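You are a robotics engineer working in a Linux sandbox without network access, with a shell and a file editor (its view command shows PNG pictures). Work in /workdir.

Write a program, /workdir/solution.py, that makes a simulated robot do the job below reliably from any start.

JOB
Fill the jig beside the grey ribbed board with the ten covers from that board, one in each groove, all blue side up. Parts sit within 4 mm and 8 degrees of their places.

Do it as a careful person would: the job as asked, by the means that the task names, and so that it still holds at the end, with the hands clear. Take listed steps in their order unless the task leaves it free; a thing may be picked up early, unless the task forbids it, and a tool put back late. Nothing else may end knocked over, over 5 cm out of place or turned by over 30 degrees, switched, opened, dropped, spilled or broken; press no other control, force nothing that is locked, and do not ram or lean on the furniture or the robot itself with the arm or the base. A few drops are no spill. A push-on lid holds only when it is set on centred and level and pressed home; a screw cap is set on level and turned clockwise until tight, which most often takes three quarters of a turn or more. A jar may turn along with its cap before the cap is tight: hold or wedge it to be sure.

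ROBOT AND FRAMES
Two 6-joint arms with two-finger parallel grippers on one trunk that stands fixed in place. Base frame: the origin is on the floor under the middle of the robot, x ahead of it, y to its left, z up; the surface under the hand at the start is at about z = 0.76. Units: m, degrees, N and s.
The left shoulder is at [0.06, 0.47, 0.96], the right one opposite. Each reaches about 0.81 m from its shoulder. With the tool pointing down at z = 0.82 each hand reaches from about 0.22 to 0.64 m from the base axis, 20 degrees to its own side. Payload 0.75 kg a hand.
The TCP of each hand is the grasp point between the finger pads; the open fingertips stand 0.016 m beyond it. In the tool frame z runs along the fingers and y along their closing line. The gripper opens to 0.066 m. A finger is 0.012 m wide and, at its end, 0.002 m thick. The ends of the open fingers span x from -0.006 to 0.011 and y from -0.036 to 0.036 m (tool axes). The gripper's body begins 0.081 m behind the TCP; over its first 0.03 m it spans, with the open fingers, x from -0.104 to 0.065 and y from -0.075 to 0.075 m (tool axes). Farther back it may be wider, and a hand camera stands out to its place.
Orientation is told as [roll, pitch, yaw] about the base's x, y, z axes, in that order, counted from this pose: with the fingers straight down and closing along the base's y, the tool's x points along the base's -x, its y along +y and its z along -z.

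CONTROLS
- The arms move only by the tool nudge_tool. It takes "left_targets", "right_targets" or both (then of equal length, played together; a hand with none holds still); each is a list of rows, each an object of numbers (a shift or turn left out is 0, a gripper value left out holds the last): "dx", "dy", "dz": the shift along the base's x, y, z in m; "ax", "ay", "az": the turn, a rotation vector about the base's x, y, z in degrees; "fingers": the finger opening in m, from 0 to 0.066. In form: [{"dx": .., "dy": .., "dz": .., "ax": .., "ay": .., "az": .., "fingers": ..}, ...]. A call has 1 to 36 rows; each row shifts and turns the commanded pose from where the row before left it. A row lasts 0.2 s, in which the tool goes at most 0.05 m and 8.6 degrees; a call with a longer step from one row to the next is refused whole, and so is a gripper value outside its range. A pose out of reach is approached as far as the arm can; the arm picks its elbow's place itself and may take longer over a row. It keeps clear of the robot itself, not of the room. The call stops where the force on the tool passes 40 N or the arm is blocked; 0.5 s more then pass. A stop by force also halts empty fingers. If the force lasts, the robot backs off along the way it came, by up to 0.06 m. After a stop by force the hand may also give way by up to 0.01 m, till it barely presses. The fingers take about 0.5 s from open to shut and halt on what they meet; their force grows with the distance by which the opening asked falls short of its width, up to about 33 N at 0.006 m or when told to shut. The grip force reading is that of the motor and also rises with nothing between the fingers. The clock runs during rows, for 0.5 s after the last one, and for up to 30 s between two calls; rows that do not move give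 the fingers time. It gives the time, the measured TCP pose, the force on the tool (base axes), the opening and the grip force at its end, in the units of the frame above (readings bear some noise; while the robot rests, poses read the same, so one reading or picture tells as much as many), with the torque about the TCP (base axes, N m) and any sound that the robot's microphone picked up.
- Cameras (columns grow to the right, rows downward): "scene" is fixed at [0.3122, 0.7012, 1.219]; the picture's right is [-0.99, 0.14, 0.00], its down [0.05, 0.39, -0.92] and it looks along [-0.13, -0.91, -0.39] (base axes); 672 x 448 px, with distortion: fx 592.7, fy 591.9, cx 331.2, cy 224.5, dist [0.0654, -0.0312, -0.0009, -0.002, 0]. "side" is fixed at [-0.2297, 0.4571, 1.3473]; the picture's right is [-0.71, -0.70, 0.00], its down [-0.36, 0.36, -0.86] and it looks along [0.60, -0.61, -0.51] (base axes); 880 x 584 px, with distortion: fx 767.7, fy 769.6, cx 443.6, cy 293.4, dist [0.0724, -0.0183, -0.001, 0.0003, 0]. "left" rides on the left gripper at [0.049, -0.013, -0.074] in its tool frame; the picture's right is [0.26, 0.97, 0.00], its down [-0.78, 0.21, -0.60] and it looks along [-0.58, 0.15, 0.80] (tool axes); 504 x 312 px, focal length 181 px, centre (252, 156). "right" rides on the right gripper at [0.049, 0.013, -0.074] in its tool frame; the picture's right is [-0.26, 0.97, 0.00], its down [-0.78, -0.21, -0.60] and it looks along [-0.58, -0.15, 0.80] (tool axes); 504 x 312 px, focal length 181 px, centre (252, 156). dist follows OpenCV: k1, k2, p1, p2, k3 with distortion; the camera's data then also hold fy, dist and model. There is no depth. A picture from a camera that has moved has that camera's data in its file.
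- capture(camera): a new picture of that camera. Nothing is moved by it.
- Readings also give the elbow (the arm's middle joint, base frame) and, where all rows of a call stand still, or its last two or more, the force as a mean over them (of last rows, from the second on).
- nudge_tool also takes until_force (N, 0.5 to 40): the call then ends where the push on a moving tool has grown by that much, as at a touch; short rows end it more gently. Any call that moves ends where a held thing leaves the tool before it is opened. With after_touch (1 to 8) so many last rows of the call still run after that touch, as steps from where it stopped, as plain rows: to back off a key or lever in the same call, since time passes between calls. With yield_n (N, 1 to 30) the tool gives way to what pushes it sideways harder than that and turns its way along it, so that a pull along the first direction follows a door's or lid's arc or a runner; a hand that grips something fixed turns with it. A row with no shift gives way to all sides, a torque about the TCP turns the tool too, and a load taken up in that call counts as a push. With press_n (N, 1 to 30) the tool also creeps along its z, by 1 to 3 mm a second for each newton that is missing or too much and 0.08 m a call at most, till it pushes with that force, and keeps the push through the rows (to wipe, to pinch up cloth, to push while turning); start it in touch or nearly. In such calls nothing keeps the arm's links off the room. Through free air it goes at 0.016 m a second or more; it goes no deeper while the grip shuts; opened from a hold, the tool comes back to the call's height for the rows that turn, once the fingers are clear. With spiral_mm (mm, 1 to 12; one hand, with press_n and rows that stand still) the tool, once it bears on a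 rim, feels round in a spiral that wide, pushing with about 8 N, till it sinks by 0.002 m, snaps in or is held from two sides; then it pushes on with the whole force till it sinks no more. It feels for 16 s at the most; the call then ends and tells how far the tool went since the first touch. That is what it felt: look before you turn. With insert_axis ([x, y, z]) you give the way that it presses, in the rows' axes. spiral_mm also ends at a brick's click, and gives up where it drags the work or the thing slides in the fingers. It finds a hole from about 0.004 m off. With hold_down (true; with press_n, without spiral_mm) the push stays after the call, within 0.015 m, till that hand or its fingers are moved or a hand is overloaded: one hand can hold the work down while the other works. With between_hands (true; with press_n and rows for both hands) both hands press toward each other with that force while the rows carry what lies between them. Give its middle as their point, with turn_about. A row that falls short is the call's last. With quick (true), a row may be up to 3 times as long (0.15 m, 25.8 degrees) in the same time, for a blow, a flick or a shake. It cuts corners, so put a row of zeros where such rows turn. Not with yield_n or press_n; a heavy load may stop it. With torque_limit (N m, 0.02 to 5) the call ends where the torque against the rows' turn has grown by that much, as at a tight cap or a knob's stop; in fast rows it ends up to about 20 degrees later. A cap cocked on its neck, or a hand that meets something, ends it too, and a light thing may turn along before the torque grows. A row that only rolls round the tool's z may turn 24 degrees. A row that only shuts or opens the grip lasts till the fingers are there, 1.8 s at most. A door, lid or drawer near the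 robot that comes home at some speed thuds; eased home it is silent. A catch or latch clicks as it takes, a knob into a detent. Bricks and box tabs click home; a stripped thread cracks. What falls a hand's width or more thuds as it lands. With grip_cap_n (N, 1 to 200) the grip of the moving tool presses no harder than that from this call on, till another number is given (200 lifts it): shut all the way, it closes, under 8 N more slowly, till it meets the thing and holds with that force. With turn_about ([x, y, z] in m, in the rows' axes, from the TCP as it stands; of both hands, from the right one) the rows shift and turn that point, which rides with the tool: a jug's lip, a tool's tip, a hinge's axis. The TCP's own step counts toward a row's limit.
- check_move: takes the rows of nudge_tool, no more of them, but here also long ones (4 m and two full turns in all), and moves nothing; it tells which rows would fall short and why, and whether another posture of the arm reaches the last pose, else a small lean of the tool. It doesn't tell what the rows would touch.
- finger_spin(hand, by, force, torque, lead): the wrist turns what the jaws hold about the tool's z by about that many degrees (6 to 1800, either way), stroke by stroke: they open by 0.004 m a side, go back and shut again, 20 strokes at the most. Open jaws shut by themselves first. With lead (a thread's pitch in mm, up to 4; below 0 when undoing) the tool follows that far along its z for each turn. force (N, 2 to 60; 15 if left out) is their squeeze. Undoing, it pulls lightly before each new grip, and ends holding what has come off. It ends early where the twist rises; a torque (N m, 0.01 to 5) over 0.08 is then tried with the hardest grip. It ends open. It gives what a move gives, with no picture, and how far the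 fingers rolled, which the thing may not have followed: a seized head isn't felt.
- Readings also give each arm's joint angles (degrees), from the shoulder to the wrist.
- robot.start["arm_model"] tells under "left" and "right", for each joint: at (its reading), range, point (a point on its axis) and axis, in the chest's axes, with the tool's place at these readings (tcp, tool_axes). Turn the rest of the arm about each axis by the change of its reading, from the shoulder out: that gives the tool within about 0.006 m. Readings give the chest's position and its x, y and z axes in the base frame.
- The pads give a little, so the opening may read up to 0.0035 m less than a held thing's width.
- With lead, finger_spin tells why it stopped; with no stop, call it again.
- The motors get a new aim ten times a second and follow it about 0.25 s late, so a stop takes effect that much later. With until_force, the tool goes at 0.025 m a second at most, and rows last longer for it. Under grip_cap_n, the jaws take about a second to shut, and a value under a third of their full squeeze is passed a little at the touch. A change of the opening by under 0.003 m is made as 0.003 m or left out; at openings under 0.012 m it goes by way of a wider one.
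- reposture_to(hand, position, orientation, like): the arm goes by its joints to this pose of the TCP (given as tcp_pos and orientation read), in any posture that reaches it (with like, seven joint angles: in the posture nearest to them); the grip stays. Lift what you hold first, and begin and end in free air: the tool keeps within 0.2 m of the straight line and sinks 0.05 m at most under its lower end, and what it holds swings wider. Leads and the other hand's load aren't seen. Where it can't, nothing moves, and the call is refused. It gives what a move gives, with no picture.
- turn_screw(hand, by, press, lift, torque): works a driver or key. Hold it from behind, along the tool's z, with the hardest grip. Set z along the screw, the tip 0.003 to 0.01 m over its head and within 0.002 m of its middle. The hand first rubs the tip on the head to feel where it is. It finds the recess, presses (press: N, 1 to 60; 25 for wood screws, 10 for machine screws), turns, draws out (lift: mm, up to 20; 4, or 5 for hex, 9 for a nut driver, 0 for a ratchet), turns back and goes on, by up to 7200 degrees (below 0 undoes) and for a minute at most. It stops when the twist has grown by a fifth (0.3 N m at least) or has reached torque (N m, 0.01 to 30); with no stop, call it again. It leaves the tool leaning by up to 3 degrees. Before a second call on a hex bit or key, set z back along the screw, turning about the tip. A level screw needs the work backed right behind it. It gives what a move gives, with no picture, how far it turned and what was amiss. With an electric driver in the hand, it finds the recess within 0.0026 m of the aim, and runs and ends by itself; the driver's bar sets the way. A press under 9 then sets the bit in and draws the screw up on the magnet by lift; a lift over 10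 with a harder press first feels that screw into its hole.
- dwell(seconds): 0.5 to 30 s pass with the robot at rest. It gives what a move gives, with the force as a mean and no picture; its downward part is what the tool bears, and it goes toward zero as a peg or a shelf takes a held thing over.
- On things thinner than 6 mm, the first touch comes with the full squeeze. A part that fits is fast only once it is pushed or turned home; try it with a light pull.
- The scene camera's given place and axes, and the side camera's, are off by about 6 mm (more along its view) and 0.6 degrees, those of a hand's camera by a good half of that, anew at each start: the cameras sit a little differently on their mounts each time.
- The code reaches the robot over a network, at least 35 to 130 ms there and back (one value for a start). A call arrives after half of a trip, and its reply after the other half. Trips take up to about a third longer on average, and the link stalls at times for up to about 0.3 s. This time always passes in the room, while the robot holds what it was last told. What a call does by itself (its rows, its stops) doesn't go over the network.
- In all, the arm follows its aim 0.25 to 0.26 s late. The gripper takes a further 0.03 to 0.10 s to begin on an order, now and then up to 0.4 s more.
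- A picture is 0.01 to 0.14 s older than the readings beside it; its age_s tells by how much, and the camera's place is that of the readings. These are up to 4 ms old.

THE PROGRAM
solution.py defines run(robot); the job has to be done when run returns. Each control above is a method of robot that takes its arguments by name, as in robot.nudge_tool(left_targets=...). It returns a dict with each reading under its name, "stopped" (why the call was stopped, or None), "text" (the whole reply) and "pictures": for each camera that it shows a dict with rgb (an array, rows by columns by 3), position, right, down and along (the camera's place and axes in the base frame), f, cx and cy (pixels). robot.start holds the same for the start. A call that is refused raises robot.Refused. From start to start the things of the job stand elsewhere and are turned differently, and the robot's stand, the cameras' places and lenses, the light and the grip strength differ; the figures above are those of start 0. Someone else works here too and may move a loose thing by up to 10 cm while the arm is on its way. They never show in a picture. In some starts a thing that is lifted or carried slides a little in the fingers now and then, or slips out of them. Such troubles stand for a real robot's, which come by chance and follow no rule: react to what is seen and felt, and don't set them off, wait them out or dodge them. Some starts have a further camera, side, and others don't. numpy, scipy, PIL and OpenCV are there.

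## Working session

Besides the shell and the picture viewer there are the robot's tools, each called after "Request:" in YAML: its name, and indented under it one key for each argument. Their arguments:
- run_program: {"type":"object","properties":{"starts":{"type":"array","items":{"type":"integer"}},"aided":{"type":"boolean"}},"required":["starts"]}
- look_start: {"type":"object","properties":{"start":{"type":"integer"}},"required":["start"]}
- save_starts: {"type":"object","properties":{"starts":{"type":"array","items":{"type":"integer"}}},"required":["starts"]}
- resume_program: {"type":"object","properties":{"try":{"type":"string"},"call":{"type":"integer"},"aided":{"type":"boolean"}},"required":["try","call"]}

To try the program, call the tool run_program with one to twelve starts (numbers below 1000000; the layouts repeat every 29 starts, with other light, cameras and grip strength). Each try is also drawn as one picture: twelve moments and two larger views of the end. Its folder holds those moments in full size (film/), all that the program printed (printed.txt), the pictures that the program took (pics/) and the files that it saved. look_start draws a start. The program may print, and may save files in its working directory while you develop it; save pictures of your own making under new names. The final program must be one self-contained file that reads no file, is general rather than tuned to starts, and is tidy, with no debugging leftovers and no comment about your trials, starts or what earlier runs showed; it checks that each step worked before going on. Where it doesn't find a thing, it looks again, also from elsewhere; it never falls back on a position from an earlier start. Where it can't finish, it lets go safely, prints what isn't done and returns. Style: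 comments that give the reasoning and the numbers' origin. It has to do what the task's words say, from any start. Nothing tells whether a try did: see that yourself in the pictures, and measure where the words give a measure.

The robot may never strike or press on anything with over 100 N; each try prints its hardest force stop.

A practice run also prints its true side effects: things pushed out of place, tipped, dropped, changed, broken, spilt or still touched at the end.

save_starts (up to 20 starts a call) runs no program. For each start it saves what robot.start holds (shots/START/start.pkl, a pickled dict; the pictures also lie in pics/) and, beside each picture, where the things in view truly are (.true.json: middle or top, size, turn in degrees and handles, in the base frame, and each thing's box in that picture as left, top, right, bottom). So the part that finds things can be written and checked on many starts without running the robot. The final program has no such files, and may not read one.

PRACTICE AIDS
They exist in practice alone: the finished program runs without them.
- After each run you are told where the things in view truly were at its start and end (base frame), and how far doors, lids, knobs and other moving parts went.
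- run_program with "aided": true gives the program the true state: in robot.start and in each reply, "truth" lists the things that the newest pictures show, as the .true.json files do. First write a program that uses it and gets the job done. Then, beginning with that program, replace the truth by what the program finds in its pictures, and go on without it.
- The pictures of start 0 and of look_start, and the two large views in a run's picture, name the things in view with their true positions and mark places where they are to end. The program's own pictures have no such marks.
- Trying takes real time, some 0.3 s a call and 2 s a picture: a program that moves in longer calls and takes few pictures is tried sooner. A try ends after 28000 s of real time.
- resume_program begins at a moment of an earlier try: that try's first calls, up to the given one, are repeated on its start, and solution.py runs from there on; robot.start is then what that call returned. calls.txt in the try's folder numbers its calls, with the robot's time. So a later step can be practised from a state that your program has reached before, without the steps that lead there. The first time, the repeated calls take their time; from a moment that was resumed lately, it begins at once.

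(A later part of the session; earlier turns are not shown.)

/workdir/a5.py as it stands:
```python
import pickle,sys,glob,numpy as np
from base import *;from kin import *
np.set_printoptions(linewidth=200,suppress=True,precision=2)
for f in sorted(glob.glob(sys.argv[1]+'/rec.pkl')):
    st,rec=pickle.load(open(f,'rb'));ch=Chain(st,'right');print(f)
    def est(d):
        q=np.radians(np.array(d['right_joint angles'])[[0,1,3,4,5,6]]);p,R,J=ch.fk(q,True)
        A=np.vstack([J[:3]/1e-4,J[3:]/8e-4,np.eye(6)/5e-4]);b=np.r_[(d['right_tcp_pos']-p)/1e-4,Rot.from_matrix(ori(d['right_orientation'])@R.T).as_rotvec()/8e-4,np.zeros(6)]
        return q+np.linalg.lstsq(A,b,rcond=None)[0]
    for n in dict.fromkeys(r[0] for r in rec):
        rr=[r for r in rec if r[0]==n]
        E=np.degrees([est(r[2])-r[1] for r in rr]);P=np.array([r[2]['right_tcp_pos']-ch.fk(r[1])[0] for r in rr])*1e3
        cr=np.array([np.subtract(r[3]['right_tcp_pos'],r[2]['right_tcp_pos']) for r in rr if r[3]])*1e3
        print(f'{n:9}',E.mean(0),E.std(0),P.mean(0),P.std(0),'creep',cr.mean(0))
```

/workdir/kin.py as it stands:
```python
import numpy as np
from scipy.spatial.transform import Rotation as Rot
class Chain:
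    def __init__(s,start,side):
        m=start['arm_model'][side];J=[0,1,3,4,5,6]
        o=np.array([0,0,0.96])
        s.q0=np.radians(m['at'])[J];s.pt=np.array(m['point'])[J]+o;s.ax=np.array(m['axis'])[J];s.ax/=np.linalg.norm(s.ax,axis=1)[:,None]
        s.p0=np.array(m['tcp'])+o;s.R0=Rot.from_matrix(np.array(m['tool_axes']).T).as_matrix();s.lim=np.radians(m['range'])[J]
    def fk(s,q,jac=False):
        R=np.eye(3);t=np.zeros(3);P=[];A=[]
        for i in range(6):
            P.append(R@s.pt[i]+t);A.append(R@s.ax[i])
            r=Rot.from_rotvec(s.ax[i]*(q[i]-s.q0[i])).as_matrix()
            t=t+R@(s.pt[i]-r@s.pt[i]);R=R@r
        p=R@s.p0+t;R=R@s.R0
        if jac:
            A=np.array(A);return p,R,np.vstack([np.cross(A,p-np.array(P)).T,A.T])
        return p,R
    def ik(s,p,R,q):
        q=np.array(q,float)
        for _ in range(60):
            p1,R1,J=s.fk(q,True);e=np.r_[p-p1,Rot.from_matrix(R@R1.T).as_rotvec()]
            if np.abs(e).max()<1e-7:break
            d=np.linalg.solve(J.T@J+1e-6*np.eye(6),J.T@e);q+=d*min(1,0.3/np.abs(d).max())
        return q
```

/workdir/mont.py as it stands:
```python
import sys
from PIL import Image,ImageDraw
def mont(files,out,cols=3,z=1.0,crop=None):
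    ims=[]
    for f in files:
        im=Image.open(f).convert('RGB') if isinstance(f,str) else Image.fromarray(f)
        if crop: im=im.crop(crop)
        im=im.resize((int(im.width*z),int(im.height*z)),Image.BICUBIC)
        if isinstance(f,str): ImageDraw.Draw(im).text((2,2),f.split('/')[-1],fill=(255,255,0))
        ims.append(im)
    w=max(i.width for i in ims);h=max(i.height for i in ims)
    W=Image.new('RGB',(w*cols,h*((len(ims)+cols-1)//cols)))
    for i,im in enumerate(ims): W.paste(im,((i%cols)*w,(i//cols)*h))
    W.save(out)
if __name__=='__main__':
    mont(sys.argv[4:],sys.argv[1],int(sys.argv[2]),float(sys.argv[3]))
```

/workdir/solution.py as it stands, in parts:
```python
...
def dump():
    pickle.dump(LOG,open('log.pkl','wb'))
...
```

Request:
run_program:
  starts: [0,1,2]

```text
start 0: the program ran to its end; ended at 225 s after 109 calls; force stops 0; side effects: none; picture: runs/006_start0/film.png
truly, at the start (base frame, m): grooved jig number eight middle [0.349, -0.108, 0.768], turned 84.0 degrees; moulded cover middle [0.268, 0.124, 0.773], turned -97.0 degrees; moulded cover middle [0.254, 0.051, 0.773], turned -96.0 degrees; moulded cover middle [0.307, 0.117, 0.773], turned -103.0 degrees; moulded cover middle [0.292, 0.042, 0.773], turned -100.0 degrees; moulded cover middle [0.345, 0.112, 0.773], turned -99.0 degrees; moulded cover middle [0.33, 0.034, 0.773], turned -96.0 degrees; moulded cover middle [0.383, 0.104, 0.773], turned -102.0 degrees; moulded cover middle [0.368, 0.027, 0.773], turned -94.0 degrees; moulded cover middle [0.421, 0.094, 0.773], turned -107.0 degrees; moulded cover middle [0.406, 0.019, 0.773], turned -106.0 degrees; ribbed board middle [0.338, 0.073, 0.765], turned -101.0 degrees; press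 lever middle [0.609, -0.22, 1.078], turned to -0.0 degrees (shut 0.0, open 80.0); hand roller middle [0.51, 0.063, 0.772], turned -90.0 degrees; roller wheel middle [0.51, 0.0, 0.775], turned to 0.4 degrees (shut 0.0, open 360.0); plastic cover middle [0.498, 0.28, 0.776], turned -90.0 degrees
truly, at the end (base frame, m): grooved jig number eight middle [0.349, -0.108, 0.768], turned 84.0 degrees; moulded cover middle [0.268, 0.124, 0.773], turned -97.0 degrees; moulded cover middle [0.254, 0.051, 0.773], turned -96.0 degrees; moulded cover middle [0.307, 0.117, 0.773], turned -103.0 degrees; moulded cover middle [0.292, 0.042, 0.773], turned -100.0 degrees; moulded cover middle [0.345, 0.112, 0.773], turned -99.0 degrees; moulded cover middle [0.33, 0.034, 0.773], turned -96.0 degrees; moulded cover middle [0.383, 0.104, 0.773], turned -102.0 degrees; moulded cover middle [0.368, 0.027, 0.773], turned -94.0 degrees; moulded cover middle [0.421, 0.094, 0.773], turned -107.0 degrees; moulded cover middle [0.406, 0.019, 0.773], turned -106.0 degrees; ribbed board middle [0.338, 0.073, 0.765], turned -101.0 degrees; roller wheel middle [0.51, 0.0, 0.775], turned to 0.4 degrees (shut 0.0, open 360.0); hand roller middle [0.51, 0.063, 0.772], turned -90.0 degrees; press ram middle [0.62, -0.18, 0.875], slid to 0.0 (shut 0.0, open 0.028); clear key middle [0.61, 0.078, 0.786], slid to -0.0 (shut 0.0, open 0.002)
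truly, parts that move: press lever turns from 0 (shut) to 80 (open) degrees: -0 at the start, -0 to -0 on the way, -0 at the end; roller wheel turns from 0 (shut) to 360 (open) degrees: 0.4 at the start, 0.4 to 0.4 on the way, 0.4 at the end; press ram slides from 0 (shut) to 28 (open) mm: 0 at the start, 0 to 0 on the way, 0 at the end; clear key slides from 0 (shut) to 2 (open) mm: -0 at the start, -0 to -0 on the way, -0 at the end

start 1: the program ran to its end; ended at 223 s after 109 calls; force stops 0; side effects: none; picture: runs/006_start1/film.png
truly, at the start (base frame, m): grooved jig number eight middle [0.404, -0.209, 0.768], turned 165.0 degrees; moulded cover middle [0.329, 0.017, 0.773], turned -84.0 degrees; moulded cover middle [0.332, -0.057, 0.773], turned -83.0 degrees; moulded cover middle [0.368, 0.02, 0.773], turned -90.0 degrees; moulded cover middle [0.371, -0.057, 0.773], turned -86.0 degrees; moulded cover middle [0.407, 0.023, 0.773], turned -86.0 degrees; moulded cover middle [0.41, -0.056, 0.773], turned -82.0 degrees; moulded cover middle [0.446, 0.025, 0.773], turned -88.0 degrees; moulded cover middle [0.449, -0.054, 0.773], turned -81.0 degrees; moulded cover middle [0.485, 0.024, 0.773], turned -94.0 degrees; moulded cover middle [0.488, -0.053, 0.773], turned -92.0 degrees; ribbed board middle [0.408, -0.016, 0.765], turned -87.0 degrees; press lever middle [0.659, -0.27, 1.078], turned to -0.0 degrees (shut 0.0, open 80.0); hand roller middle [0.56, 0.012, 0.772], turned -90.0 degrees; roller wheel middle [0.56, -0.05, 0.775], turned to 0.4 degrees (shut 0.0, open 360.0); press ram middle [0.67, -0.23, 0.875], slid to 0.0 (shut 0.0, open 0.028)
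truly, at the end (base frame, m): grooved jig number eight middle [0.404, -0.209, 0.768], turned 165.0 degrees; moulded cover middle [0.329, 0.017, 0.773], turned -84.0 degrees; moulded cover middle [0.332, -0.057, 0.773], turned -83.0 degrees; moulded cover middle [0.368, 0.02, 0.773], turned -90.0 degrees; moulded cover middle [0.371, -0.057, 0.773], turned -86.0 degrees; moulded cover middle [0.407, 0.023, 0.773], turned -86.0 degrees; moulded cover middle [0.41, -0.056, 0.773], turned -82.0 degrees; moulded cover middle [0.446, 0.025, 0.773], turned -88.0 degrees; moulded cover middle [0.449, -0.054, 0.773], turned -81.0 degrees; moulded cover middle [0.485, 0.024, 0.773], turned -94.0 degrees; moulded cover middle [0.488, -0.053, 0.773], turned -92.0 degrees; ribbed board middle [0.408, -0.016, 0.765], turned -87.0 degrees; roller wheel middle [0.56, -0.05, 0.775], turned to 0.4 degrees (shut 0.0, open 360.0); hand roller middle [0.56, 0.012, 0.772], turned -90.0 degrees; clear key middle [0.66, 0.028, 0.786], slid to -0.0 (shut 0.0, open 0.002); press ram middle [0.67, -0.23, 0.875], slid to 0.0 (shut 0.0, open 0.028)
truly, parts that move: press lever turns from 0 (shut) to 80 (open) degrees: -0 at the start, -0 to -0 on the way, -0 at the end; roller wheel turns from 0 (shut) to 360 (open) degrees: 0.4 at the start, 0.4 to 0.4 on the way, 0.4 at the end; press ram slides from 0 (shut) to 28 (open) mm: 0 at the start, 0 to 0 on the way, 0 at the end; clear key slides from 0 (shut) to 2 (open) mm: -0 at the start, -0 to -0 on the way, -0 at the end

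start 2: the program ran to its end; ended at 227 s after 109 calls; force stops 0; side effects: none; picture: runs/006_start2/film.png
truly, at the start (base frame, m): grooved jig number eight middle [0.38, -0.122, 0.768], turned 61.0 degrees; moulded cover middle [0.258, 0.105, 0.773], turned -95.0 degrees; moulded cover middle [0.246, 0.031, 0.773], turned -94.0 degrees; moulded cover middle [0.296, 0.099, 0.773], turned -101.0 degrees; moulded cover middle [0.285, 0.024, 0.773], turned -97.0 degrees; moulded cover middle [0.335, 0.095, 0.773], turned -97.0 degrees; moulded cover middle [0.323, 0.017, 0.773], turned -94.0 degrees; moulded cover middle [0.374, 0.089, 0.773], turned -100.0 degrees; moulded cover middle [0.362, 0.011, 0.773], turned -92.0 degrees; moulded cover middle [0.412, 0.081, 0.773], turned -105.0 degrees; moulded cover middle [0.4, 0.005, 0.773], turned -104.0 degrees; ribbed board middle [0.329, 0.056, 0.765], turned -99.0 degrees; hand roller middle [0.51, 0.062, 0.772], turned -90.0 degrees; press lever middle [0.609, -0.22, 1.078], turned to -0.0 degrees (shut 0.0, open 80.0); roller wheel middle [0.51, 0.0, 0.775], turned to 0.4 degrees (shut 0.0, open 360.0); plastic cover middle [0.498, 0.28, 0.776], turned -90.0 degrees
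truly, at the end (base frame, m): grooved jig number eight middle [0.38, -0.122, 0.768], turned 61.0 degrees; moulded cover middle [0.258, 0.105, 0.773], turned -95.0 degrees; moulded cover middle [0.246, 0.031, 0.773], turned -94.0 degrees; moulded cover middle [0.296, 0.099, 0.773], turned -101.0 degrees; moulded cover middle [0.285, 0.024, 0.773], turned -97.0 degrees; moulded cover middle [0.335, 0.095, 0.773], turned -97.0 degrees; moulded cover middle [0.323, 0.017, 0.773], turned -94.0 degrees; moulded cover middle [0.374, 0.089, 0.773], turned -100.0 degrees; moulded cover middle [0.362, 0.011, 0.773], turned -92.0 degrees; moulded cover middle [0.412, 0.081, 0.773], turned -105.0 degrees; moulded cover middle [0.4, 0.005, 0.773], turned -104.0 degrees; ribbed board middle [0.329, 0.056, 0.765], turned -99.0 degrees; roller wheel middle [0.51, 0.0, 0.775], turned to 0.4 degrees (shut 0.0, open 360.0); hand roller middle [0.51, 0.062, 0.772], turned -90.0 degrees; press ram middle [0.62, -0.18, 0.875], slid to 0.0 (shut 0.0, open 0.028); clear key middle [0.61, 0.078, 0.786], slid to -0.0 (shut 0.0, open 0.002)
truly, parts that move: press lever turns from 0 (shut) to 80 (open) degrees: -0 at the start, -0 to -0 on the way, -0 at the end; roller wheel turns from 0 (shut) to 360 (open) degrees: 0.4 at the start, 0.4 to 0.4 on the way, 0.4 at the end; press ram slides from 0 (shut) to 28 (open) mm: 0 at the start, 0 to 0 on the way, 0 at the end; clear key slides from 0 (shut) to 2 (open) mm: -0 at the start, -0 to -0 on the way, -0 at the end
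```

```bash
cd /workdir; ls runs; python3 a5.py 'runs/00[6-9]*'
```

```text
002_start1
004_start0
005_start0
006_start0
006_start1
006_start2
runs/006_start0/rec.pkl
fast      [ 0.15  0.14 -0.24  0.23  0.27  0.19] [0.09 0.19 0.3  0.12 0.23 0.14] [-1.33  1.43 -0.06] [1.06 0.79 0.99] creep [ 0.32 -1.1  -1.2 ]
mid       [ 0.13  0.28 -0.08  0.1   0.03  0.13] [0.08 0.16 0.23 0.09 0.16 0.15] [-1.17  0.72 -1.91] [0.48 0.7  0.72] creep [-0.17 -0.42 -0.77]
slow      [ 0.16  0.26 -0.02  0.1   0.01  0.18] [0.09 0.13 0.18 0.12 0.16 0.2 ] [-1.54  0.6  -2.05] [0.39 0.54 0.61] creep [ 0.02 -0.35 -0.37]
fastrest  [ 0.18  0.35 -0.13  0.02  0.15  0.16] [0.14 0.23 0.45 0.09 0.3  0.24] [-1.54  0.57 -2.3 ] [0.81 1.62 0.75] creep [-0.07 -0.15 -0.23]
dith      [ 0.05  1.24  0.23  0.01 -0.02 -0.07] [0.07 0.2  0.21 0.11 0.14 0.14] [ -3.05  -3.01 -11.15] [0.88 0.98 1.91] creep [0.08 0.03 0.03]
dith2     [ 0.06  1.59  0.03 -0.02  0.15 -0.09] [0.1  0.22 0.2  0.09 0.22 0.15] [ -3.22  -3.18 -13.09] [0.71 0.84 1.42] creep [ 0.   -0.03  0.02]
runs/006_start1/rec.pkl
fast      [ 0.13  0.18 -0.08  0.18  0.1   0.17] [0.07 0.13 0.22 0.13 0.13 0.2 ] [-1.38  0.88 -1.09] [0.68 0.71 0.61] creep [-0.08 -0.47 -0.95]
mid       [ 0.07  0.2   0.05  0.08 -0.02  0.05] [0.05 0.06 0.08 0.11 0.1  0.12] [-1.09  0.04 -1.85] [0.3  0.36 0.36] creep [ 0.  -0.5 -1. ]
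slow      [ 0.16  0.24 -0.03  0.07  0.02  0.17] [0.06 0.07 0.1  0.11 0.09 0.13] [-1.46  0.67 -1.84] [0.39 0.3  0.27] creep [-0.15 -0.47 -0.52]
fastrest  [ 0.15  0.29 -0.05  0.12  0.16  0.1 ] [0.06 0.11 0.24 0.13 0.21 0.13] [-1.83  0.34 -2.12] [0.63 0.58 0.77] creep [-0.05 -0.18 -0.23]
dith      [-0.04  1.22  0.26  0.02 -0.04 -0.14] [0.03 0.24 0.14 0.06 0.12 0.09] [ -2.56  -3.51 -11.05] [0.48 0.6  1.68] creep [-0.02 -0.05  0.02]
dith2     [-0.02  1.7   0.03 -0.03  0.11 -0.09] [0.05 0.1  0.13 0.08 0.18 0.07] [ -2.83  -3.75 -13.98] [0.47 0.55 0.64] creep [0.07 0.08 0.05]
runs/006_start2/rec.pkl
fast      [ 0.14 -0.03 -0.07  0.12  0.31  0.17] [0.16 0.22 0.27 0.13 0.22 0.21] [-1.52  0.49  0.54] [1.3  0.89 1.18] creep [ 0.2  -0.75 -1.38]
mid       [ 0.12  0.25 -0.02  0.16  0.13  0.06] [0.14 0.18 0.23 0.14 0.14 0.18] [-1.72  0.24 -1.9 ] [1.13 0.67 0.86] creep [-0.05 -0.4  -0.88]
slow      [ 0.16  0.25 -0.03  0.1   0.05  0.1 ] [0.07 0.1  0.19 0.16 0.15 0.16] [-1.59  0.56 -1.88] [0.42 0.6  0.58] creep [-0.05 -0.2  -0.52]
fastrest  [ 0.29 -0.04  0.33  0.05  0.05  0.31] [0.21 0.35 0.46 0.11 0.23 0.28] [-3.28 -0.04 -1.15] [1.54 1.55 1.25] creep [-0.1  -0.15 -0.28]
dith      [ 0.06  1.27  0.27 -0.05  0.03 -0.09] [0.09 0.27 0.19 0.06 0.17 0.09] [ -3.32  -3.52 -11.55] [0.94 1.08 2.3 ] creep [ 0.    0.03 -0.02]
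dith2     [-0.01  1.53 -0.05 -0.14  0.23 -0.08] [0.1  0.29 0.27 0.09 0.21 0.16] [ -2.31  -3.53 -12.19] [0.96 1.   2.06] creep [0.   0.   0.02]
```

```bash
cd /workdir; cat > truth.py <<'E'
import json,glob,numpy as np
def truth(s):
    T={}
    for f in glob.glob(f'shots/{s}/pics/*.true.json'):
        for t in json.load(open(f))['things']: T[(t['name'],tuple(t['centre']))]=t
    return list(T.values())
E
cat > a6.py <<'E'
from truth import *
SH={'L':np.array([.06,.47,.96]),'R':np.array([.06,-.47,.96])}
def need(side,c,yaw,z,lim=0.595):
    best=99
    for sg in (1,-1):
        u=sg*np.array([np.cos(np.radians(yaw)),np.sin(np.radians(yaw)),0])
        for l in sorted(range(-50,51,2),key=abs):
            w=np.r_[c[:2],z]+u*0.018+0.2158*(u*np.sin(np.radians(l))+[0,0,np.cos(np.radians(l))])
            if np.linalg.norm(w-SH[side])<lim: best=min(best,abs(l));break
    return best
for s in range(29):
    T=truth(s);j=[t for t in T if 'jig' in t['name']][0];C=sorted([t for t in T if t['name']=='moulded cover'],key=lambda t:t['centre'][0])
    a=np.radians(j['yaw']+90);G=[np.array(j['centre'][:2])+(k-4.5)*.0148*np.array([np.cos(a),np.sin(a)]) for k in (0,9)]
    lev=[t['pivot'][:2] for t in T if t['name']=='press lever']
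    print(s,'covers R',sorted(need('R',t['centre'],t['yaw'],.775) for t in C),'L max',max(need('L',t['centre'],t['yaw'],.775) for t in C),'both',max(min(need(k,t['centre'],t['yaw'],.775) for k in 'LR') for t in C),'jig R',[need('R',g,j['yaw'],.78) for g in G],'L',[need('L',g,j['yaw'],.78) for g in G],lev,j['centre'][:2])
E
python3 a6.py; python3 - <<'E'
import pickle,numpy as np
from kin import *
ch=Chain(pickle.load(open('/workdir/shots/0/start.pkl','rb')),'right')
print(np.linalg.norm(ch.pt[2]-ch.pt[1]),np.linalg.norm(ch.pt[4]-ch.pt[2]),np.linalg.norm(ch.pt[4]-ch.p0))
for e in (2,10,20,30,40):
    q=np.radians([0,60,e,0,0,0]);p,R=ch.fk(q);print(e,np.linalg.norm(p-R[:,2]*0.1998-ch.pt[1]))
E
```

```text
0 covers R [0, 0, 0, 0, 0, 6, 8, 12, 14, 18] L max 0 both 0 jig R [0, 0] L [28, 2] [[0.65, -0.22]] [0.349, -0.108]
1 covers R [0, 0, 0, 0, 0, 0, 0, 0, 8, 16] L max 28 both 6 jig R [0, 0] L [99, 99] [[0.7, -0.27]] [0.404, -0.209]
2 covers R [0, 0, 0, 0, 0, 0, 2, 6, 10, 12] L max 0 both 0 jig R [0, 0] L [99, 8] [[0.65, -0.22]] [0.38, -0.122]
3 covers R [0, 0, 0, 4, 8, 12, 14, 20, 24, 28] L max 0 both 0 jig R [0, 0] L [99, 24] [[0.65, -0.22]] [0.369, -0.178]
4 covers R [0, 0, 0, 0, 0, 2, 6, 10, 16, 20] L max 0 both 0 jig R [0, 0] L [0, 20] [[0.65, -0.22]] [0.37, -0.08]
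5 covers R [0, 0, 0, 4, 10, 12, 16, 20, 26, 30] L max 0 both 0 jig R [0, 0] L [26, 22] [[0.65, -0.22]] [0.35, -0.16]
6 covers R [0, 0, 0, 4, 6, 12, 12, 18, 26, 32] L max 0 both 0 jig R [0, 0] L [14, 4] [[0.65, -0.22]] [0.315, -0.113]
7 covers R [0, 0, 0, 0, 0, 2, 4, 10, 16, 20] L max 0 both 0 jig R [0, 0] L [99, 4] [] [0.352, -0.125]
8 covers R [0, 0, 0, 0, 0, 0, 0, 0, 2, 8] L max 0 both 0 jig R [0, 0] L [99, 14] [] [0.345, -0.155]
9 covers R [0, 0, 0, 0, 0, 2, 4, 10, 16, 22] L max 0 both 0 jig R [0, 0] L [99, 99] [[0.65, -0.27]] [0.382, -0.2]
10 covers R [0, 0, 0, 0, 4, 6, 14, 16, 26, 34] L max 0 both 0 jig R [0, 0] L [0, 99] [[0.65, -0.22]] [0.341, -0.124]
11 covers R [2, 8, 14, 22, 24, 24, 28, 36, 42, 48] L max 2 both 2 jig R [0, 0] L [34, 16] [[0.75, -0.22]] [0.404, -0.123]
12 covers R [20, 24, 32, 44, 46, 46, 50, 99, 99, 99] L max 0 both 0 jig R [0, 0] L [0, 20] [] [0.408, -0.017]
13 covers R [0, 0, 4, 12, 14, 16, 20, 26, 34, 42] L max 0 both 0 jig R [0, 0] L [8, 32] [[0.65, -0.22]] [0.32, -0.14]
14 covers R [0, 0, 0, 4, 8, 10, 14, 20, 24, 28] L max 0 both 0 jig R [0, 0] L [16, 12] [] [0.318, -0.134]
15 covers R [0, 0, 0, 0, 0, 4, 6, 10, 18, 26] L max 4 both 4 jig R [0, 0] L [99, 99] [[0.7, -0.27]] [0.482, -0.171]
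16 covers R [0, 4, 10, 18, 20, 24, 24, 32, 40, 46] L max 0 both 0 jig R [0, 0] L [0, 99] [[0.7, -0.17]] [0.351, -0.101]
17 covers R [0, 0, 0, 0, 4, 6, 8, 14, 20, 26] L max 0 both 0 jig R [0, 0] L [0, 99] [[0.65, -0.22]] [0.315, -0.113]
18 covers R [0, 2, 10, 18, 18, 22, 22, 32, 38, 44] L max 0 both 0 jig R [0, 0] L [99, 28] [[0.7, -0.17]] [0.448, -0.081]
19 covers R [0, 4, 10, 18, 22, 24, 26, 34, 42, 50] L max 0 both 0 jig R [0, 0] L [36, 12] [[0.7, -0.17]] [0.414, -0.109]
20 covers R [0, 0, 0, 0, 0, 0, 0, 0, 0, 0] L max 18 both 0 jig R [0, 0] L [30, 38] [[0.65, -0.27]] [0.341, -0.199]
21 covers R [0, 0, 0, 2, 8, 12, 14, 18, 24, 28] L max 0 both 0 jig R [0, 0] L [16, 26] [[0.65, -0.22]] [0.364, -0.137]
22 covers R [0, 2, 6, 14, 18, 20, 20, 28, 36, 42] L max 0 both 0 jig R [0, 0] L [16, 26] [[0.7, -0.17]] [0.427, -0.105]
23 covers R [0, 0, 0, 0, 0, 16, 16, 18, 18, 20] L max 0 both 0 jig R [0, 0] L [99, 30] [[0.65, -0.22]] [0.391, -0.173]
24 covers R [0, 0, 0, 2, 10, 12, 20, 20, 30, 40] L max 0 both 0 jig R [0, 0] L [18, 38] [[0.65, -0.22]] [0.417, -0.123]
25 covers R [0, 0, 0, 4, 10, 12, 18, 22, 32, 40] L max 0 both 0 jig R [0, 0] L [6, 99] [[0.65, -0.22]] [0.4, -0.105]
26 covers R [0, 0, 0, 2, 6, 12, 14, 18, 22, 26] L max 0 both 0 jig R [0, 0] L [22, 0] [[0.65, -0.17]] [0.334, -0.105]
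27 covers R [0, 0, 0, 10, 10, 14, 16, 22, 30, 36] L max 0 both 0 jig R [0, 0] L [14, 34] [[0.7, -0.22]] [0.442, -0.091]
28 covers R [0, 4, 8, 14, 16, 22, 24, 30, 34, 38] L max 0 both 0 jig R [0, 0] L [99, 99] [[0.7, -0.17]] [0.409, -0.12]
0.3058934618457871 0.29997223204823475 0.19971572296642043
2 0.6038348217603784
10 0.6057489223480853
20 0.6039921810736918
30 0.5976391526945655
40 0.5867382024352948
```

```bash
cd /workdir; df -h . | tail -1; mkdir -p src; cat > src/10_geom.py <<'E'
import cv2
import numpy as np
from scipy.ndimage import gaussian_filter, map_coordinates
from scipy.spatial.transform import Rotation

MM = 1e-3
DEG = np.pi / 180


def pose(xyz=(0, 0, 0), turn=(0, 0, 0)):
    """4x4 pose from a position and a rotation vector."""
    T = np.eye(4)
    T[:3, :3] = cv2.Rodrigues(np.array(turn, float))[0]
    T[:3, 3] = xyz
    return T


def frame(R, xyz):
    T = np.eye(4)
    T[:3, :3] = Rotation.from_matrix(R).as_matrix()
    T[:3, 3] = xyz
    return T


def shift(x=0.0, y=0.0, z=0.0):
    return pose((x, y, z))


def spin(x=0.0, y=0.0, z=0.0):
    return pose(turn=(x, y, z))


def inv(T):
    return np.linalg.inv(T)


def apply(T, points):
    return np.asarray(points) @ T[:3, :3].T + T[:3, 3]


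def gap(A, B):
    """Shift and rotation vector, in outer axes, that take pose A to pose B."""
    return np.r_[B[:3, 3] - A[:3, 3], Rotation.from_matrix(B[:3, :3] @ A[:3, :3].T).as_rotvec()]


def heading(T):
    return np.arctan2(T[1, 0], T[0, 0])


def unit(v):
    return v / np.maximum(np.linalg.norm(v, axis=-1, keepdims=True), 1e-12)
E
cat > src/20_arm0.py <<'E'
TIP = shift(3 * MM, 0, 16 * MM)
FINGERS_DOWN = np.diag([-1.0, 1.0, -1.0, 1.0])
JOINTS = [0, 1, 3, 4, 5, 6]
LAG_UP = np.array([-0.15, 0.25, 0.0, -0.1, -0.1, -0.15]) * DEG
RUN_UP = np.array([1.0, -3.5, -1.5, 1.2, 1.2, 1.2]) * DEG
LAG = np.array([0.16, 0.25, -0.03, 0.1, 0.02, 0.15]) * DEG
MIDDLE = np.array([0.03, 1.3, 0.2, 0.0, 0.0, -0.05]) * DEG

class Arm:
    def __init__(self, robot, side):
        self.robot, self.side = robot, side
        model = robot.start["arm_model"][side]
        chest = frame(np.array(robot.start["chest axes"]).T, robot.start["chest position"])
        self.zero = np.radians(model["at"])[JOINTS]
        self.limits = np.radians(model["range"])[JOINTS]
        self.points = apply(chest, np.array(model["point"])[JOINTS])
        self.axes = unit(np.array(model["axis"])[JOINTS] @ chest[:3, :3].T)
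        self.home = chest @ frame(np.array(model["tool_axes"]).T, model["tcp"]) @ TIP
        self.read(robot.start)
        self.aim = self.q.copy()
        self.lag = LAG.copy()

    def forward(self, q, jacobian=False):
        T, points, axes = np.eye(4), [], []
        for point, axis, angle in zip(self.points, self.axes, q - self.zero):
            points.append(apply(T, point))
            axes.append(T[:3, :3] @ axis)
            step = pose(turn=axis * angle)
            step[:3, 3] = point - step[:3, :3] @ point
            T = T @ step
        T = T @ self.home
        if not jacobian:
            return T
        return T, np.vstack([np.cross(axes, T[:3, 3] - np.array(points)).T, np.transpose(axes)])

    def solve(self, target, q):
        q = q.copy()
        for _ in range(60):
            T, J = self.forward(q, True)
            miss = gap(T, target)
            if np.abs(miss).max() < 1e-6:
                return q
            step = np.linalg.solve(J.T @ J + 1e-6 * np.eye(6), J.T @ miss)
            q += step * min(1, 0.4 / np.abs(step).max())
        return None

    def read(self, reply):
        get = lambda name: reply[f"{self.side}_{name}"]
        R = Rotation.from_euler("xyz", get("orientation"), degrees=True).as_matrix()
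        tip = frame(R @ FINGERS_DOWN[:3, :3], get("tcp_pos")) @ TIP
        q = np.radians(get("joint angles"))[JOINTS]
        T, J = self.forward(q, True)
        weight = 1 / np.array([1e-4] * 3 + [8e-4] * 3)
        A = np.vstack([J * weight[:, None], np.eye(6) / 5e-4])
        self.q = q + np.linalg.lstsq(A, np.r_[gap(T, tip) * weight, np.zeros(6)], rcond=None)[0]
        self.tip = self.forward(self.q)
        self.width = get("width")
        self.force = np.array(get("wrist_force"))

    def sync(self):
        tcp = self.forward(self.q) @ inv(TIP)
        angles = Rotation.from_matrix((tcp @ FINGERS_DOWN)[:3, :3]).as_euler("xyz", degrees=True)
        self.aim = self.q.copy()
        like = np.insert(np.degrees(self.q), 2, 0).tolist()
        self.read(self.robot.reposture_to(hand=self.side, position=tcp[:3, 3].tolist(), orientation=angles.tolist(), like=like))

    def play(self, aims, width=None, stride=0.03, **options):
        rows = []
        for aim in aims:
            last = self.forward(self.aim) @ inv(TIP)
            total = gap(last, self.forward(aim) @ inv(TIP))
            n = int(max(np.linalg.norm(total[:3]) / stride, np.linalg.norm(total[3:]) / (7 * DEG), np.abs(aim - self.aim).max() / (9 * DEG))) + 1
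            for q in np.linspace(self.aim, aim, n + 1)[1:]:
                T = self.forward(q) @ inv(TIP)
                step = gap(last, T)
                rows.append(dict(zip(("dx", "dy", "dz", "ax", "ay", "az"), np.r_[step[:3], step[3:] / DEG].tolist())))
                last = T
            self.aim = aim.copy()
        if width is not None:
            rows[0]["fingers"] = width
        for i in range(0, len(rows), 36):
            reply = self.robot.nudge_tool(**{f"{self.side}_targets": rows[i:i + 36]}, **options)
            self.read(reply)
            if reply["stopped"]: print("STOPPED", reply["stopped"])

    def approach(self, target, width=None):
        q = self.solve(target, self.q)
        aim = q - self.lag
        self.play([aim + RUN_UP * s for s in (1, 1, .8, .6, .4, .3, .2, .1, 0)], width)
        self.lag += 0.7 * (self.q - q)
        return gap(target, self.tip)
    def relax(self, width=None, n=1):
        self.play([self.q - MIDDLE]*n, width)
E
cat > src/90_dev.py <<'E'
import pickle as _pk, copy as _cp
class Spy:
    """Development only: records calls and replies (pictures are kept by the runner)."""
    def __init__(s, r): s._r = r; s.log = []; s.start = r.start; s.Refused = r.Refused
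    def __getattr__(s, name):
        f = getattr(s._r, name)
        def call(**kw):
            d = f(**kw)
            e = {k: v for k, v in d.items() if k not in ('pictures',)}
            if d.get('pictures'):
                e['pictures'] = {c: dict(p, rgb=cv2.imencode('.png', p['rgb'])[1]) for c, p in d['pictures'].items()}
            s.log.append((name, _cp.deepcopy(kw), e)); return d
        return call
def run(robot):
    spy = Spy(robot)
    try: _run(spy)
    finally:
        _pk.dump((robot.start, spy.log), open('log.pkl', 'wb'))
        print('\n' * 4000)
E
cat > e4.py <<'E'
np.set_printoptions(precision=2,suppress=True,linewidth=200)
def _run(robot):
    T=robot.start['truth']
    cov=min([t for t in T if t['name']=='moulded cover'],key=lambda t:np.hypot(t['centre'][0]-.33,t['centre'][1]-.034))
    jig=[t for t in T if 'jig' in t['name']][0]
    a=Arm(robot,'right');a.sync();b=Arm(robot,'left');b.sync()
    off=shift(2*MM,-8*MM,1*MM)
    C=off@pose(cov['centre'][:2]+[0.771],(0,0,(cov['yaw']+180)*DEG))
    G=C@shift(0.019)@FINGERS_DOWN
    def pic(c='right'):
        d=robot.capture(camera=c);t=[t for t in d['truth'] if t['name']=='moulded cover']
        t=min(t,key=lambda t:np.linalg.norm(np.array(t['centre'])-a.tip[:3,3])) if t else None
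        print('pic',c,a.tip[:3,3]*1e3,a.width,a.force,t and (t['centre'],t['yaw'],t['tilt']))
    for h in (0.12,0.06,0.03,0.015):
        print(h,a.approach(shift(z=h)@G,0.066 if h>0.05 else 0.03)*1e3,a.lag/DEG);pic()
    q=a.solve(shift(z=-0.006)@G,a.q);q0=a.aim.copy()
    for s in np.linspace(0,1,11)[1:]:
        a.play([q0+(q-a.lag-q0)*s]);print(gap(G,a.tip)*1e3,a.force)
    pic()
    a.play([a.aim]*4,0.0);print(gap(G,a.tip)*1e3,a.force);pic()
    a.approach(shift(z=0.03)@G);pic()
    # show it to the left camera
    H=shift(0.30,-0.0,0.90)@spin(z=0)@FINGERS_DOWN
    a.approach(H);pic()
    b.approach(shift(0.30,0.22,0.95)@FINGERS_DOWN)
    def line(arm,T1,n=10):
        T0=arm.forward(arm.aim);g=gap(T0,T1);q=arm.aim;Q=[]
        for s in np.linspace(0,1,n+1)[1:]:
            T=spin(*(g[3:]*s))@T0;T[:3,3]=T0[:3,3]+g[:3]*s;q=arm.solve(T,q);Q.append(q)
        print(np.array(Q)[[n//2,-1]]/DEG);arm.play(Q)
    line(b,shift(0.29,0.08,0.91)@spin(x=-70*DEG)@FINGERS_DOWN);pic('left');pic('side')
    line(b,shift(0.29,0.04,0.90)@spin(x=-75*DEG)@FINGERS_DOWN);pic('left')
    line(b,shift(0.30,0.22,1.0)@FINGERS_DOWN)
    a.approach(shift(z=0.06)@G);a.approach(shift(z=0.004)@G);a.play([a.aim]*3,0.02);a.approach(shift(z=0.04)@G);pic()
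E
cat src/10_geom.py src/20_arm0.py e4.py src/90_dev.py > solution.py
```

```text
/dev/vda        252G  1.7G   80G   3% /
```

Request:
run_program:
  starts: [0]
  aided: true

```text
start 0: the program ran to its end; ended at 55 s after 39 calls; force stops 1, the hardest at 43 N; side effects: none; picture: runs/007_start0/film.png
truly, at the start (base frame, m): grooved jig number eight middle [0.349, -0.108, 0.768], turned 84.0 degrees; moulded cover middle [0.268, 0.124, 0.773], turned -97.0 degrees; moulded cover middle [0.254, 0.051, 0.773], turned -96.0 degrees; moulded cover middle [0.307, 0.117, 0.773], turned -103.0 degrees; moulded cover middle [0.292, 0.042, 0.773], turned -100.0 degrees; moulded cover middle [0.345, 0.112, 0.773], turned -99.0 degrees; moulded cover middle [0.33, 0.034, 0.773], turned -96.0 degrees; moulded cover middle [0.383, 0.104, 0.773], turned -102.0 degrees; moulded cover middle [0.368, 0.027, 0.773], turned -94.0 degrees; moulded cover middle [0.421, 0.094, 0.773], turned -107.0 degrees; moulded cover middle [0.406, 0.019, 0.773], turned -106.0 degrees; ribbed board middle [0.338, 0.073, 0.765], turned -101.0 degrees; press lever middle [0.609, -0.22, 1.078], turned to -0.0 degrees (shut 0.0, open 80.0); hand roller middle [0.51, 0.063, 0.772], turned -90.0 degrees; roller wheel middle [0.51, 0.0, 0.775], turned to 0.4 degrees (shut 0.0, open 360.0); plastic cover middle [0.498, 0.28, 0.776], turned -90.0 degrees
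truly, at the end (base frame, m): grooved jig number eight middle [0.349, -0.108, 0.768], turned 84.0 degrees; moulded cover middle [0.268, 0.124, 0.773], turned -97.0 degrees; moulded cover middle [0.254, 0.051, 0.773], turned -96.0 degrees; moulded cover middle [0.307, 0.117, 0.773], turned -103.0 degrees; moulded cover middle [0.292, 0.042, 0.773], turned -100.0 degrees; moulded cover middle [0.345, 0.112, 0.773], turned -99.0 degrees; moulded cover middle [0.33, 0.034, 0.773], turned -96.0 degrees; moulded cover middle [0.383, 0.104, 0.773], turned -102.0 degrees; moulded cover middle [0.368, 0.027, 0.773], turned -94.0 degrees; moulded cover middle [0.421, 0.094, 0.773], turned -107.0 degrees; moulded cover middle [0.406, 0.019, 0.773], turned -106.0 degrees; ribbed board middle [0.338, 0.073, 0.765], turned -101.0 degrees; plastic cover middle [0.498, 0.28, 0.776], turned -90.0 degrees; plastic cover middle [0.513, 0.281, 0.776], turned -90.0 degrees; plastic cover middle [0.528, 0.281, 0.776], turned -90.0 degrees; plastic cover middle [0.543, 0.281, 0.776], turned -90.0 degrees
truly, parts that move: press lever turns from 0 (shut) to 80 (open) degrees: -0 at the start, -0 to -0 on the way, -0 at the end; roller wheel turns from 0 (shut) to 360 (open) degrees: 0.4 at the start, 0.4 to 0.4 on the way, 0.4 at the end; press ram slides from 0 (shut) to 28 (open) mm: 0 at the start, 0 to 0 on the way, 0 at the end; clear key slides from 0 (shut) to 2 (open) mm: -0 at the start, -0 to -0 on the way, -0 at the end
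```

```bash
cd /workdir; d=$(ls -d runs/* | tail -1); grep . $d/printed.txt; python3 mont.py v/m.png 3 1.2 $(ls $d/pics/*.png | grep -v 000_ | grep -v side)
```

```text
STOPPED stopped in row 8 (right hand): the force on the tool passed its limit at 43 N (the readings are from after the stop) (hand on the other arm); the commanded pose is now the measured one
0.12 [ -14.52 -103.38  152.     12.32  -17.79 -865.71] [ -2.69 -22.79  21.76  -0.51   0.71  31.9 ]
pic right [ 319.46  -58.49 1044.  ] 0.066 [4.9 5.5 7.1] ([0.33, 0.034, 0.773], -96.0, 0)
0.06 [ -40.7   -76.9    36.03   33.41    9.9  -272.25] [ -3.12 -41.16  51.07   0.4  -11.33  42.08]
pic right [293.29 -32.   868.03] 0.066 [0.4 0.8 1.2] ([0.292, 0.042, 0.773], -100.0, 180)
0.03 [ -50.8  -100.49   -1.07   11.11    3.12  -82.15] [ -3.47 -59.15  85.77   0.76 -28.38  44.84]
pic right [283.19 -55.59 800.93] 0.03 [1.2 0.9 1.5] ([0.292, 0.042, 0.773], -100.0, 180)
0.015 [ -80.4  -159.46    5.34    8.42    6.02  -31.49] [ -4.02 -84.01 132.55   1.26 -50.5   45.22]
pic right [ 253.59 -114.56  792.34] 0.03 [0.7 1.6 2.2] ([0.292, 0.042, 0.773], -100.0, 180)
[ -88.16 -176.1     7.8   -19.31   20.35  -34.34] [ 3.7  4.7 -2.5]
[ -94.54 -188.01    6.17  -22.31   21.92  -33.68] [ 2.5  5.9 -2.6]
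[-100.98 -199.87    7.47  -20.87   20.98  -34.49] [ 2.8  6.2 -2.8]
[-106.44 -212.68    8.89  -20.15   20.36  -33.01] [ 3.9  6.3 -3.2]
[-113.54 -227.89   10.47  -25.12   16.37  -31.55] [ 3.3  5.5 -3.1]
[-119.12 -240.71   12.96  -19.59   12.35  -32.6 ] [ 5.1  6.9 -1.3]
[-120.09 -245.54   14.62  -13.17    8.52  -30.77] [ 6.2  7.6 -2.4]
[-120.24 -245.89   14.72  -13.11    8.44  -30.81] [ 6.4  6.9 -1.7]
[-120.31 -245.96   14.71  -13.31    8.57  -30.78] [ 5.6  7.1 -2. ]
[-120.32 -246.04   14.7   -13.45    8.62  -30.82] [ 6.8  7.  -1.5]
pic right [ 213.67 -201.14  786.7 ] 0.0295 [ 6.8  7.  -1.5] ([0.254, 0.051, 0.773], -96.0, 0)
[-121.04 -246.95   14.57  -16.13    8.85  -30.19] [ 2.8  2.9 -2.5]
pic right [ 212.95 -202.05  786.57] 0.0 [ 2.8  2.9 -2.5] ([0.254, 0.051, 0.773], -96.0, 0)
pic right [ 214.17 -200.71  816.89] 0.0 [0.2 0.  1.8] ([0.254, 0.051, 0.773], -96.0, 0)
pic right [ 131.23 -361.28  876.84] 0.0 [-0.9  0.5  3.9] ([0.254, 0.051, 0.773], -96.0, 0)
[[ 38.58  -0.18 125.53  55.18  39.56  -0.95]
 [ 38.78  14.9  131.9  112.58  52.54 -57.48]]
pic left [ 131.23 -361.28  876.84] 0.0 [-0.9  0.5  3.9] ([0.254, 0.051, 0.773], -96.0, 0)
pic side [ 131.23 -361.28  876.84] 0.0 [-0.9  0.5  3.9] ([0.254, 0.051, 0.773], -96.0, 0)
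[[ 41.71  19.45 129.19 118.67  54.51 -61.52]
 [ 43.56  22.5  127.11 122.3   55.96 -63.75]]
pic left [ 131.23 -361.28  876.84] 0.0 [-0.9  0.5  3.9] ([0.254, 0.051, 0.773], -96.0, 0)
[[ 41.86  -2.91 115.65  29.1   50.06  26.26]
 [ 45.82  -1.41 100.19   0.04  81.24  45.77]]
pic right [ 215.48 -141.28  923.55] 0.02 [-2.4 -5.5 -1.2] ([0.254, 0.051, 0.773], -96.0, 0)
```

View /workdir/v/m.png

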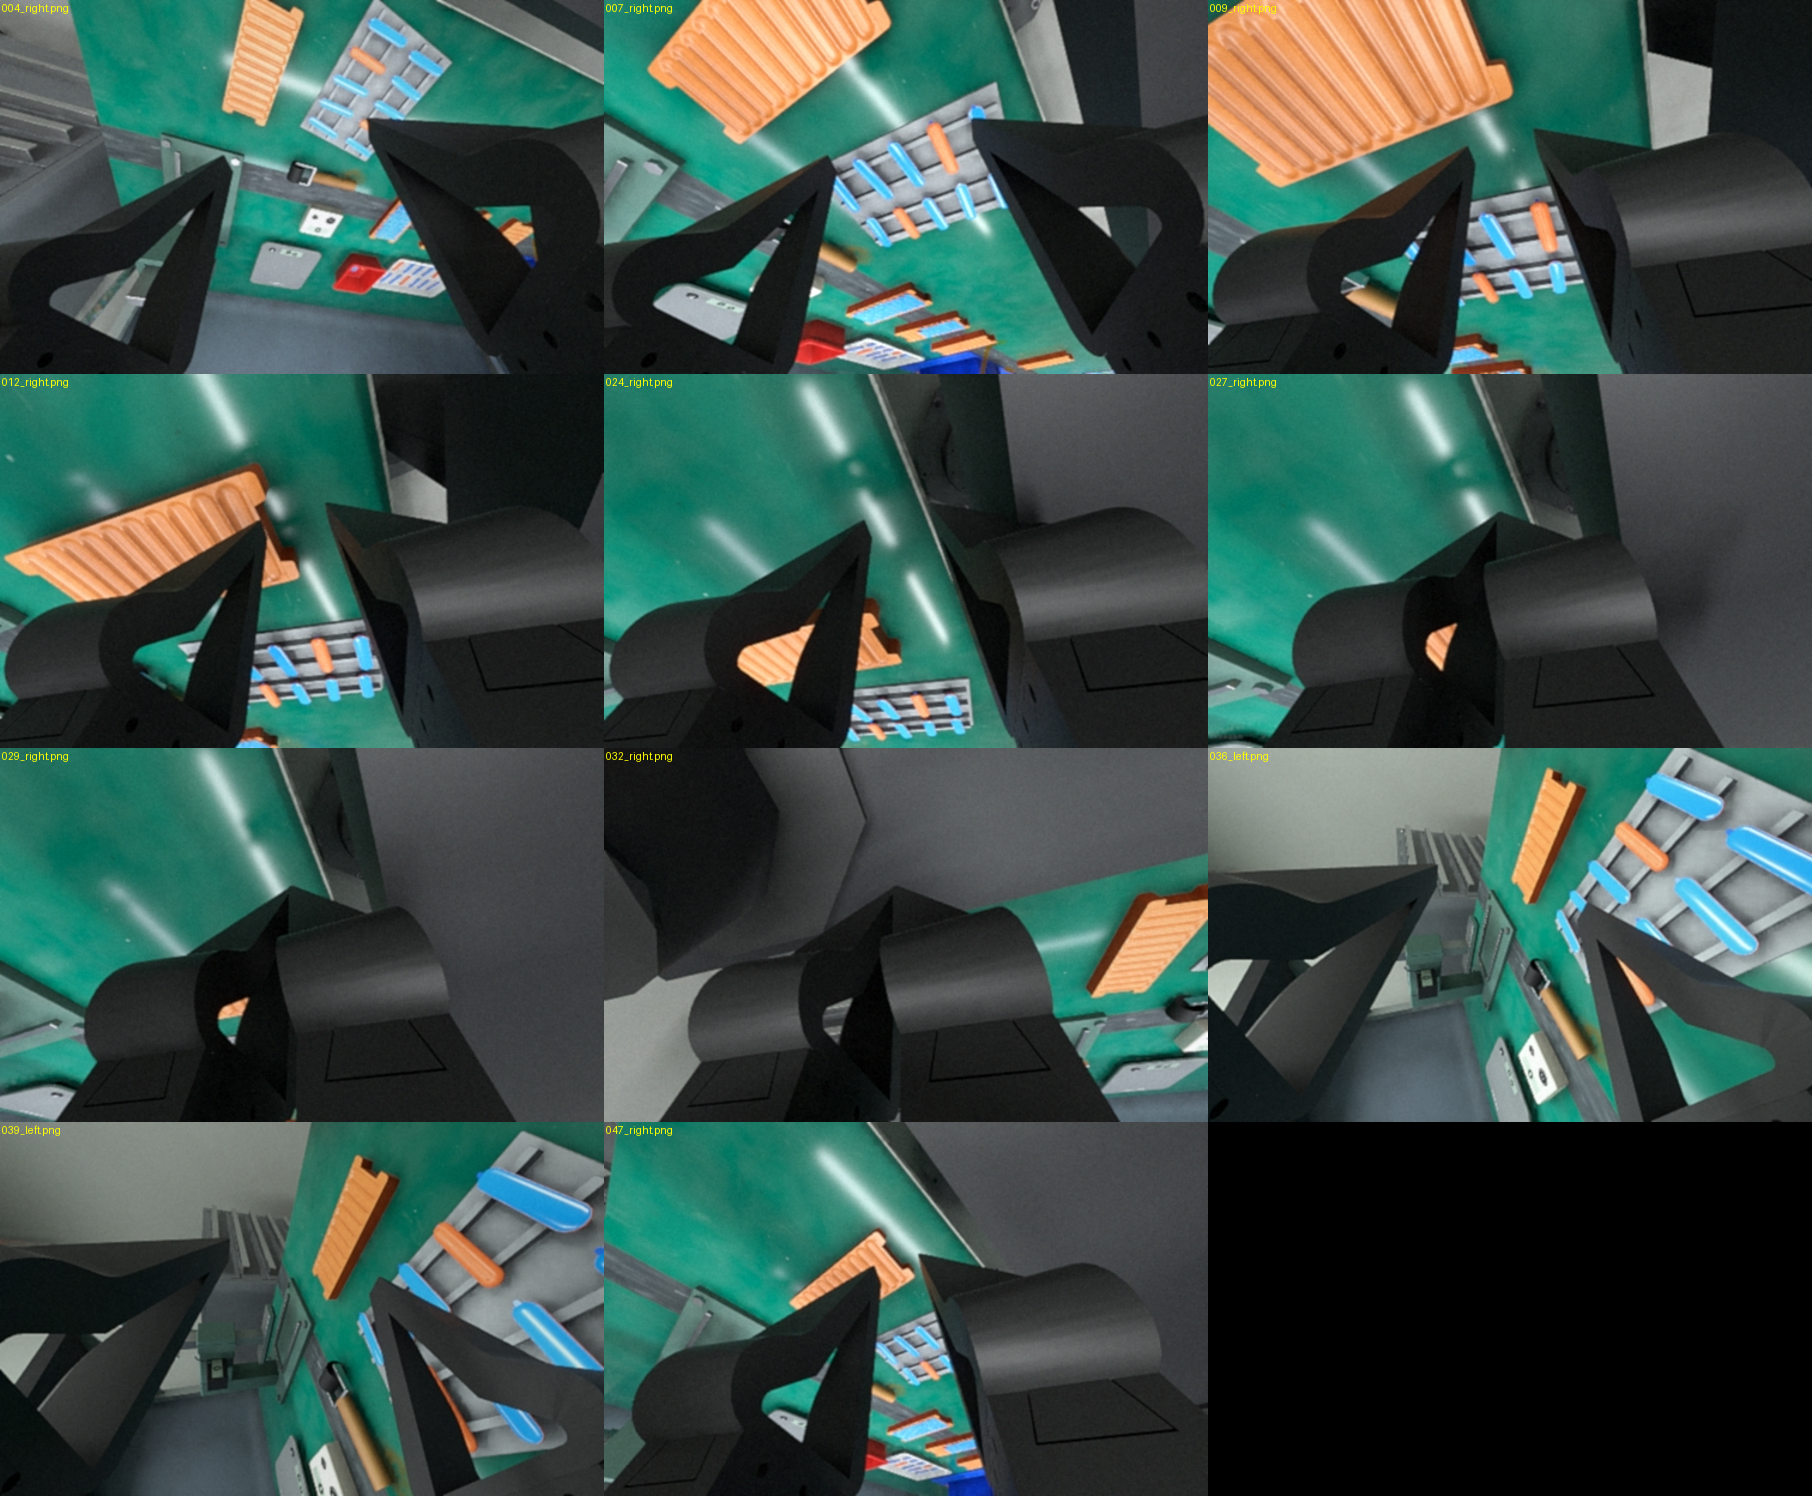

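```bash
cd /workdir; sed -i 's/if reply\["stopped"\]: print("STOPPED", reply\["stopped"\])/if reply["stopped"]: self.aim = self.q.copy(); raise RuntimeError(reply["stopped"])/' src/20_arm0.py
sed -i "s/b=Arm(robot,'left');b.sync()/b=Arm(robot,'left');b.sync();b.approach(shift(0.33,0.42,1.0)@FINGERS_DOWN)/; s/b.approach(shift(0.30,0.22,0.95)@FINGERS_DOWN)/b.approach(shift(0.30,0.26,0.95)@FINGERS_DOWN)/; s/line(b,shift(0.30,0.22,1.0)@FINGERS_DOWN)/line(b,shift(0.33,0.4,1.0)@FINGERS_DOWN)/; s/shift(0.29,0.08,0.91)@spin(x=-70\*DEG)/shift(0.30,0.08,0.91)@spin(x=-90*DEG)/; s/shift(0.29,0.04,0.90)@spin(x=-75\*DEG)/shift(0.32,0.04,0.89)@spin(x=-90*DEG)/" e4.py
cat src/10_geom.py src/20_arm0.py e4.py src/90_dev.py > solution.py
```

```text
(no output)
```

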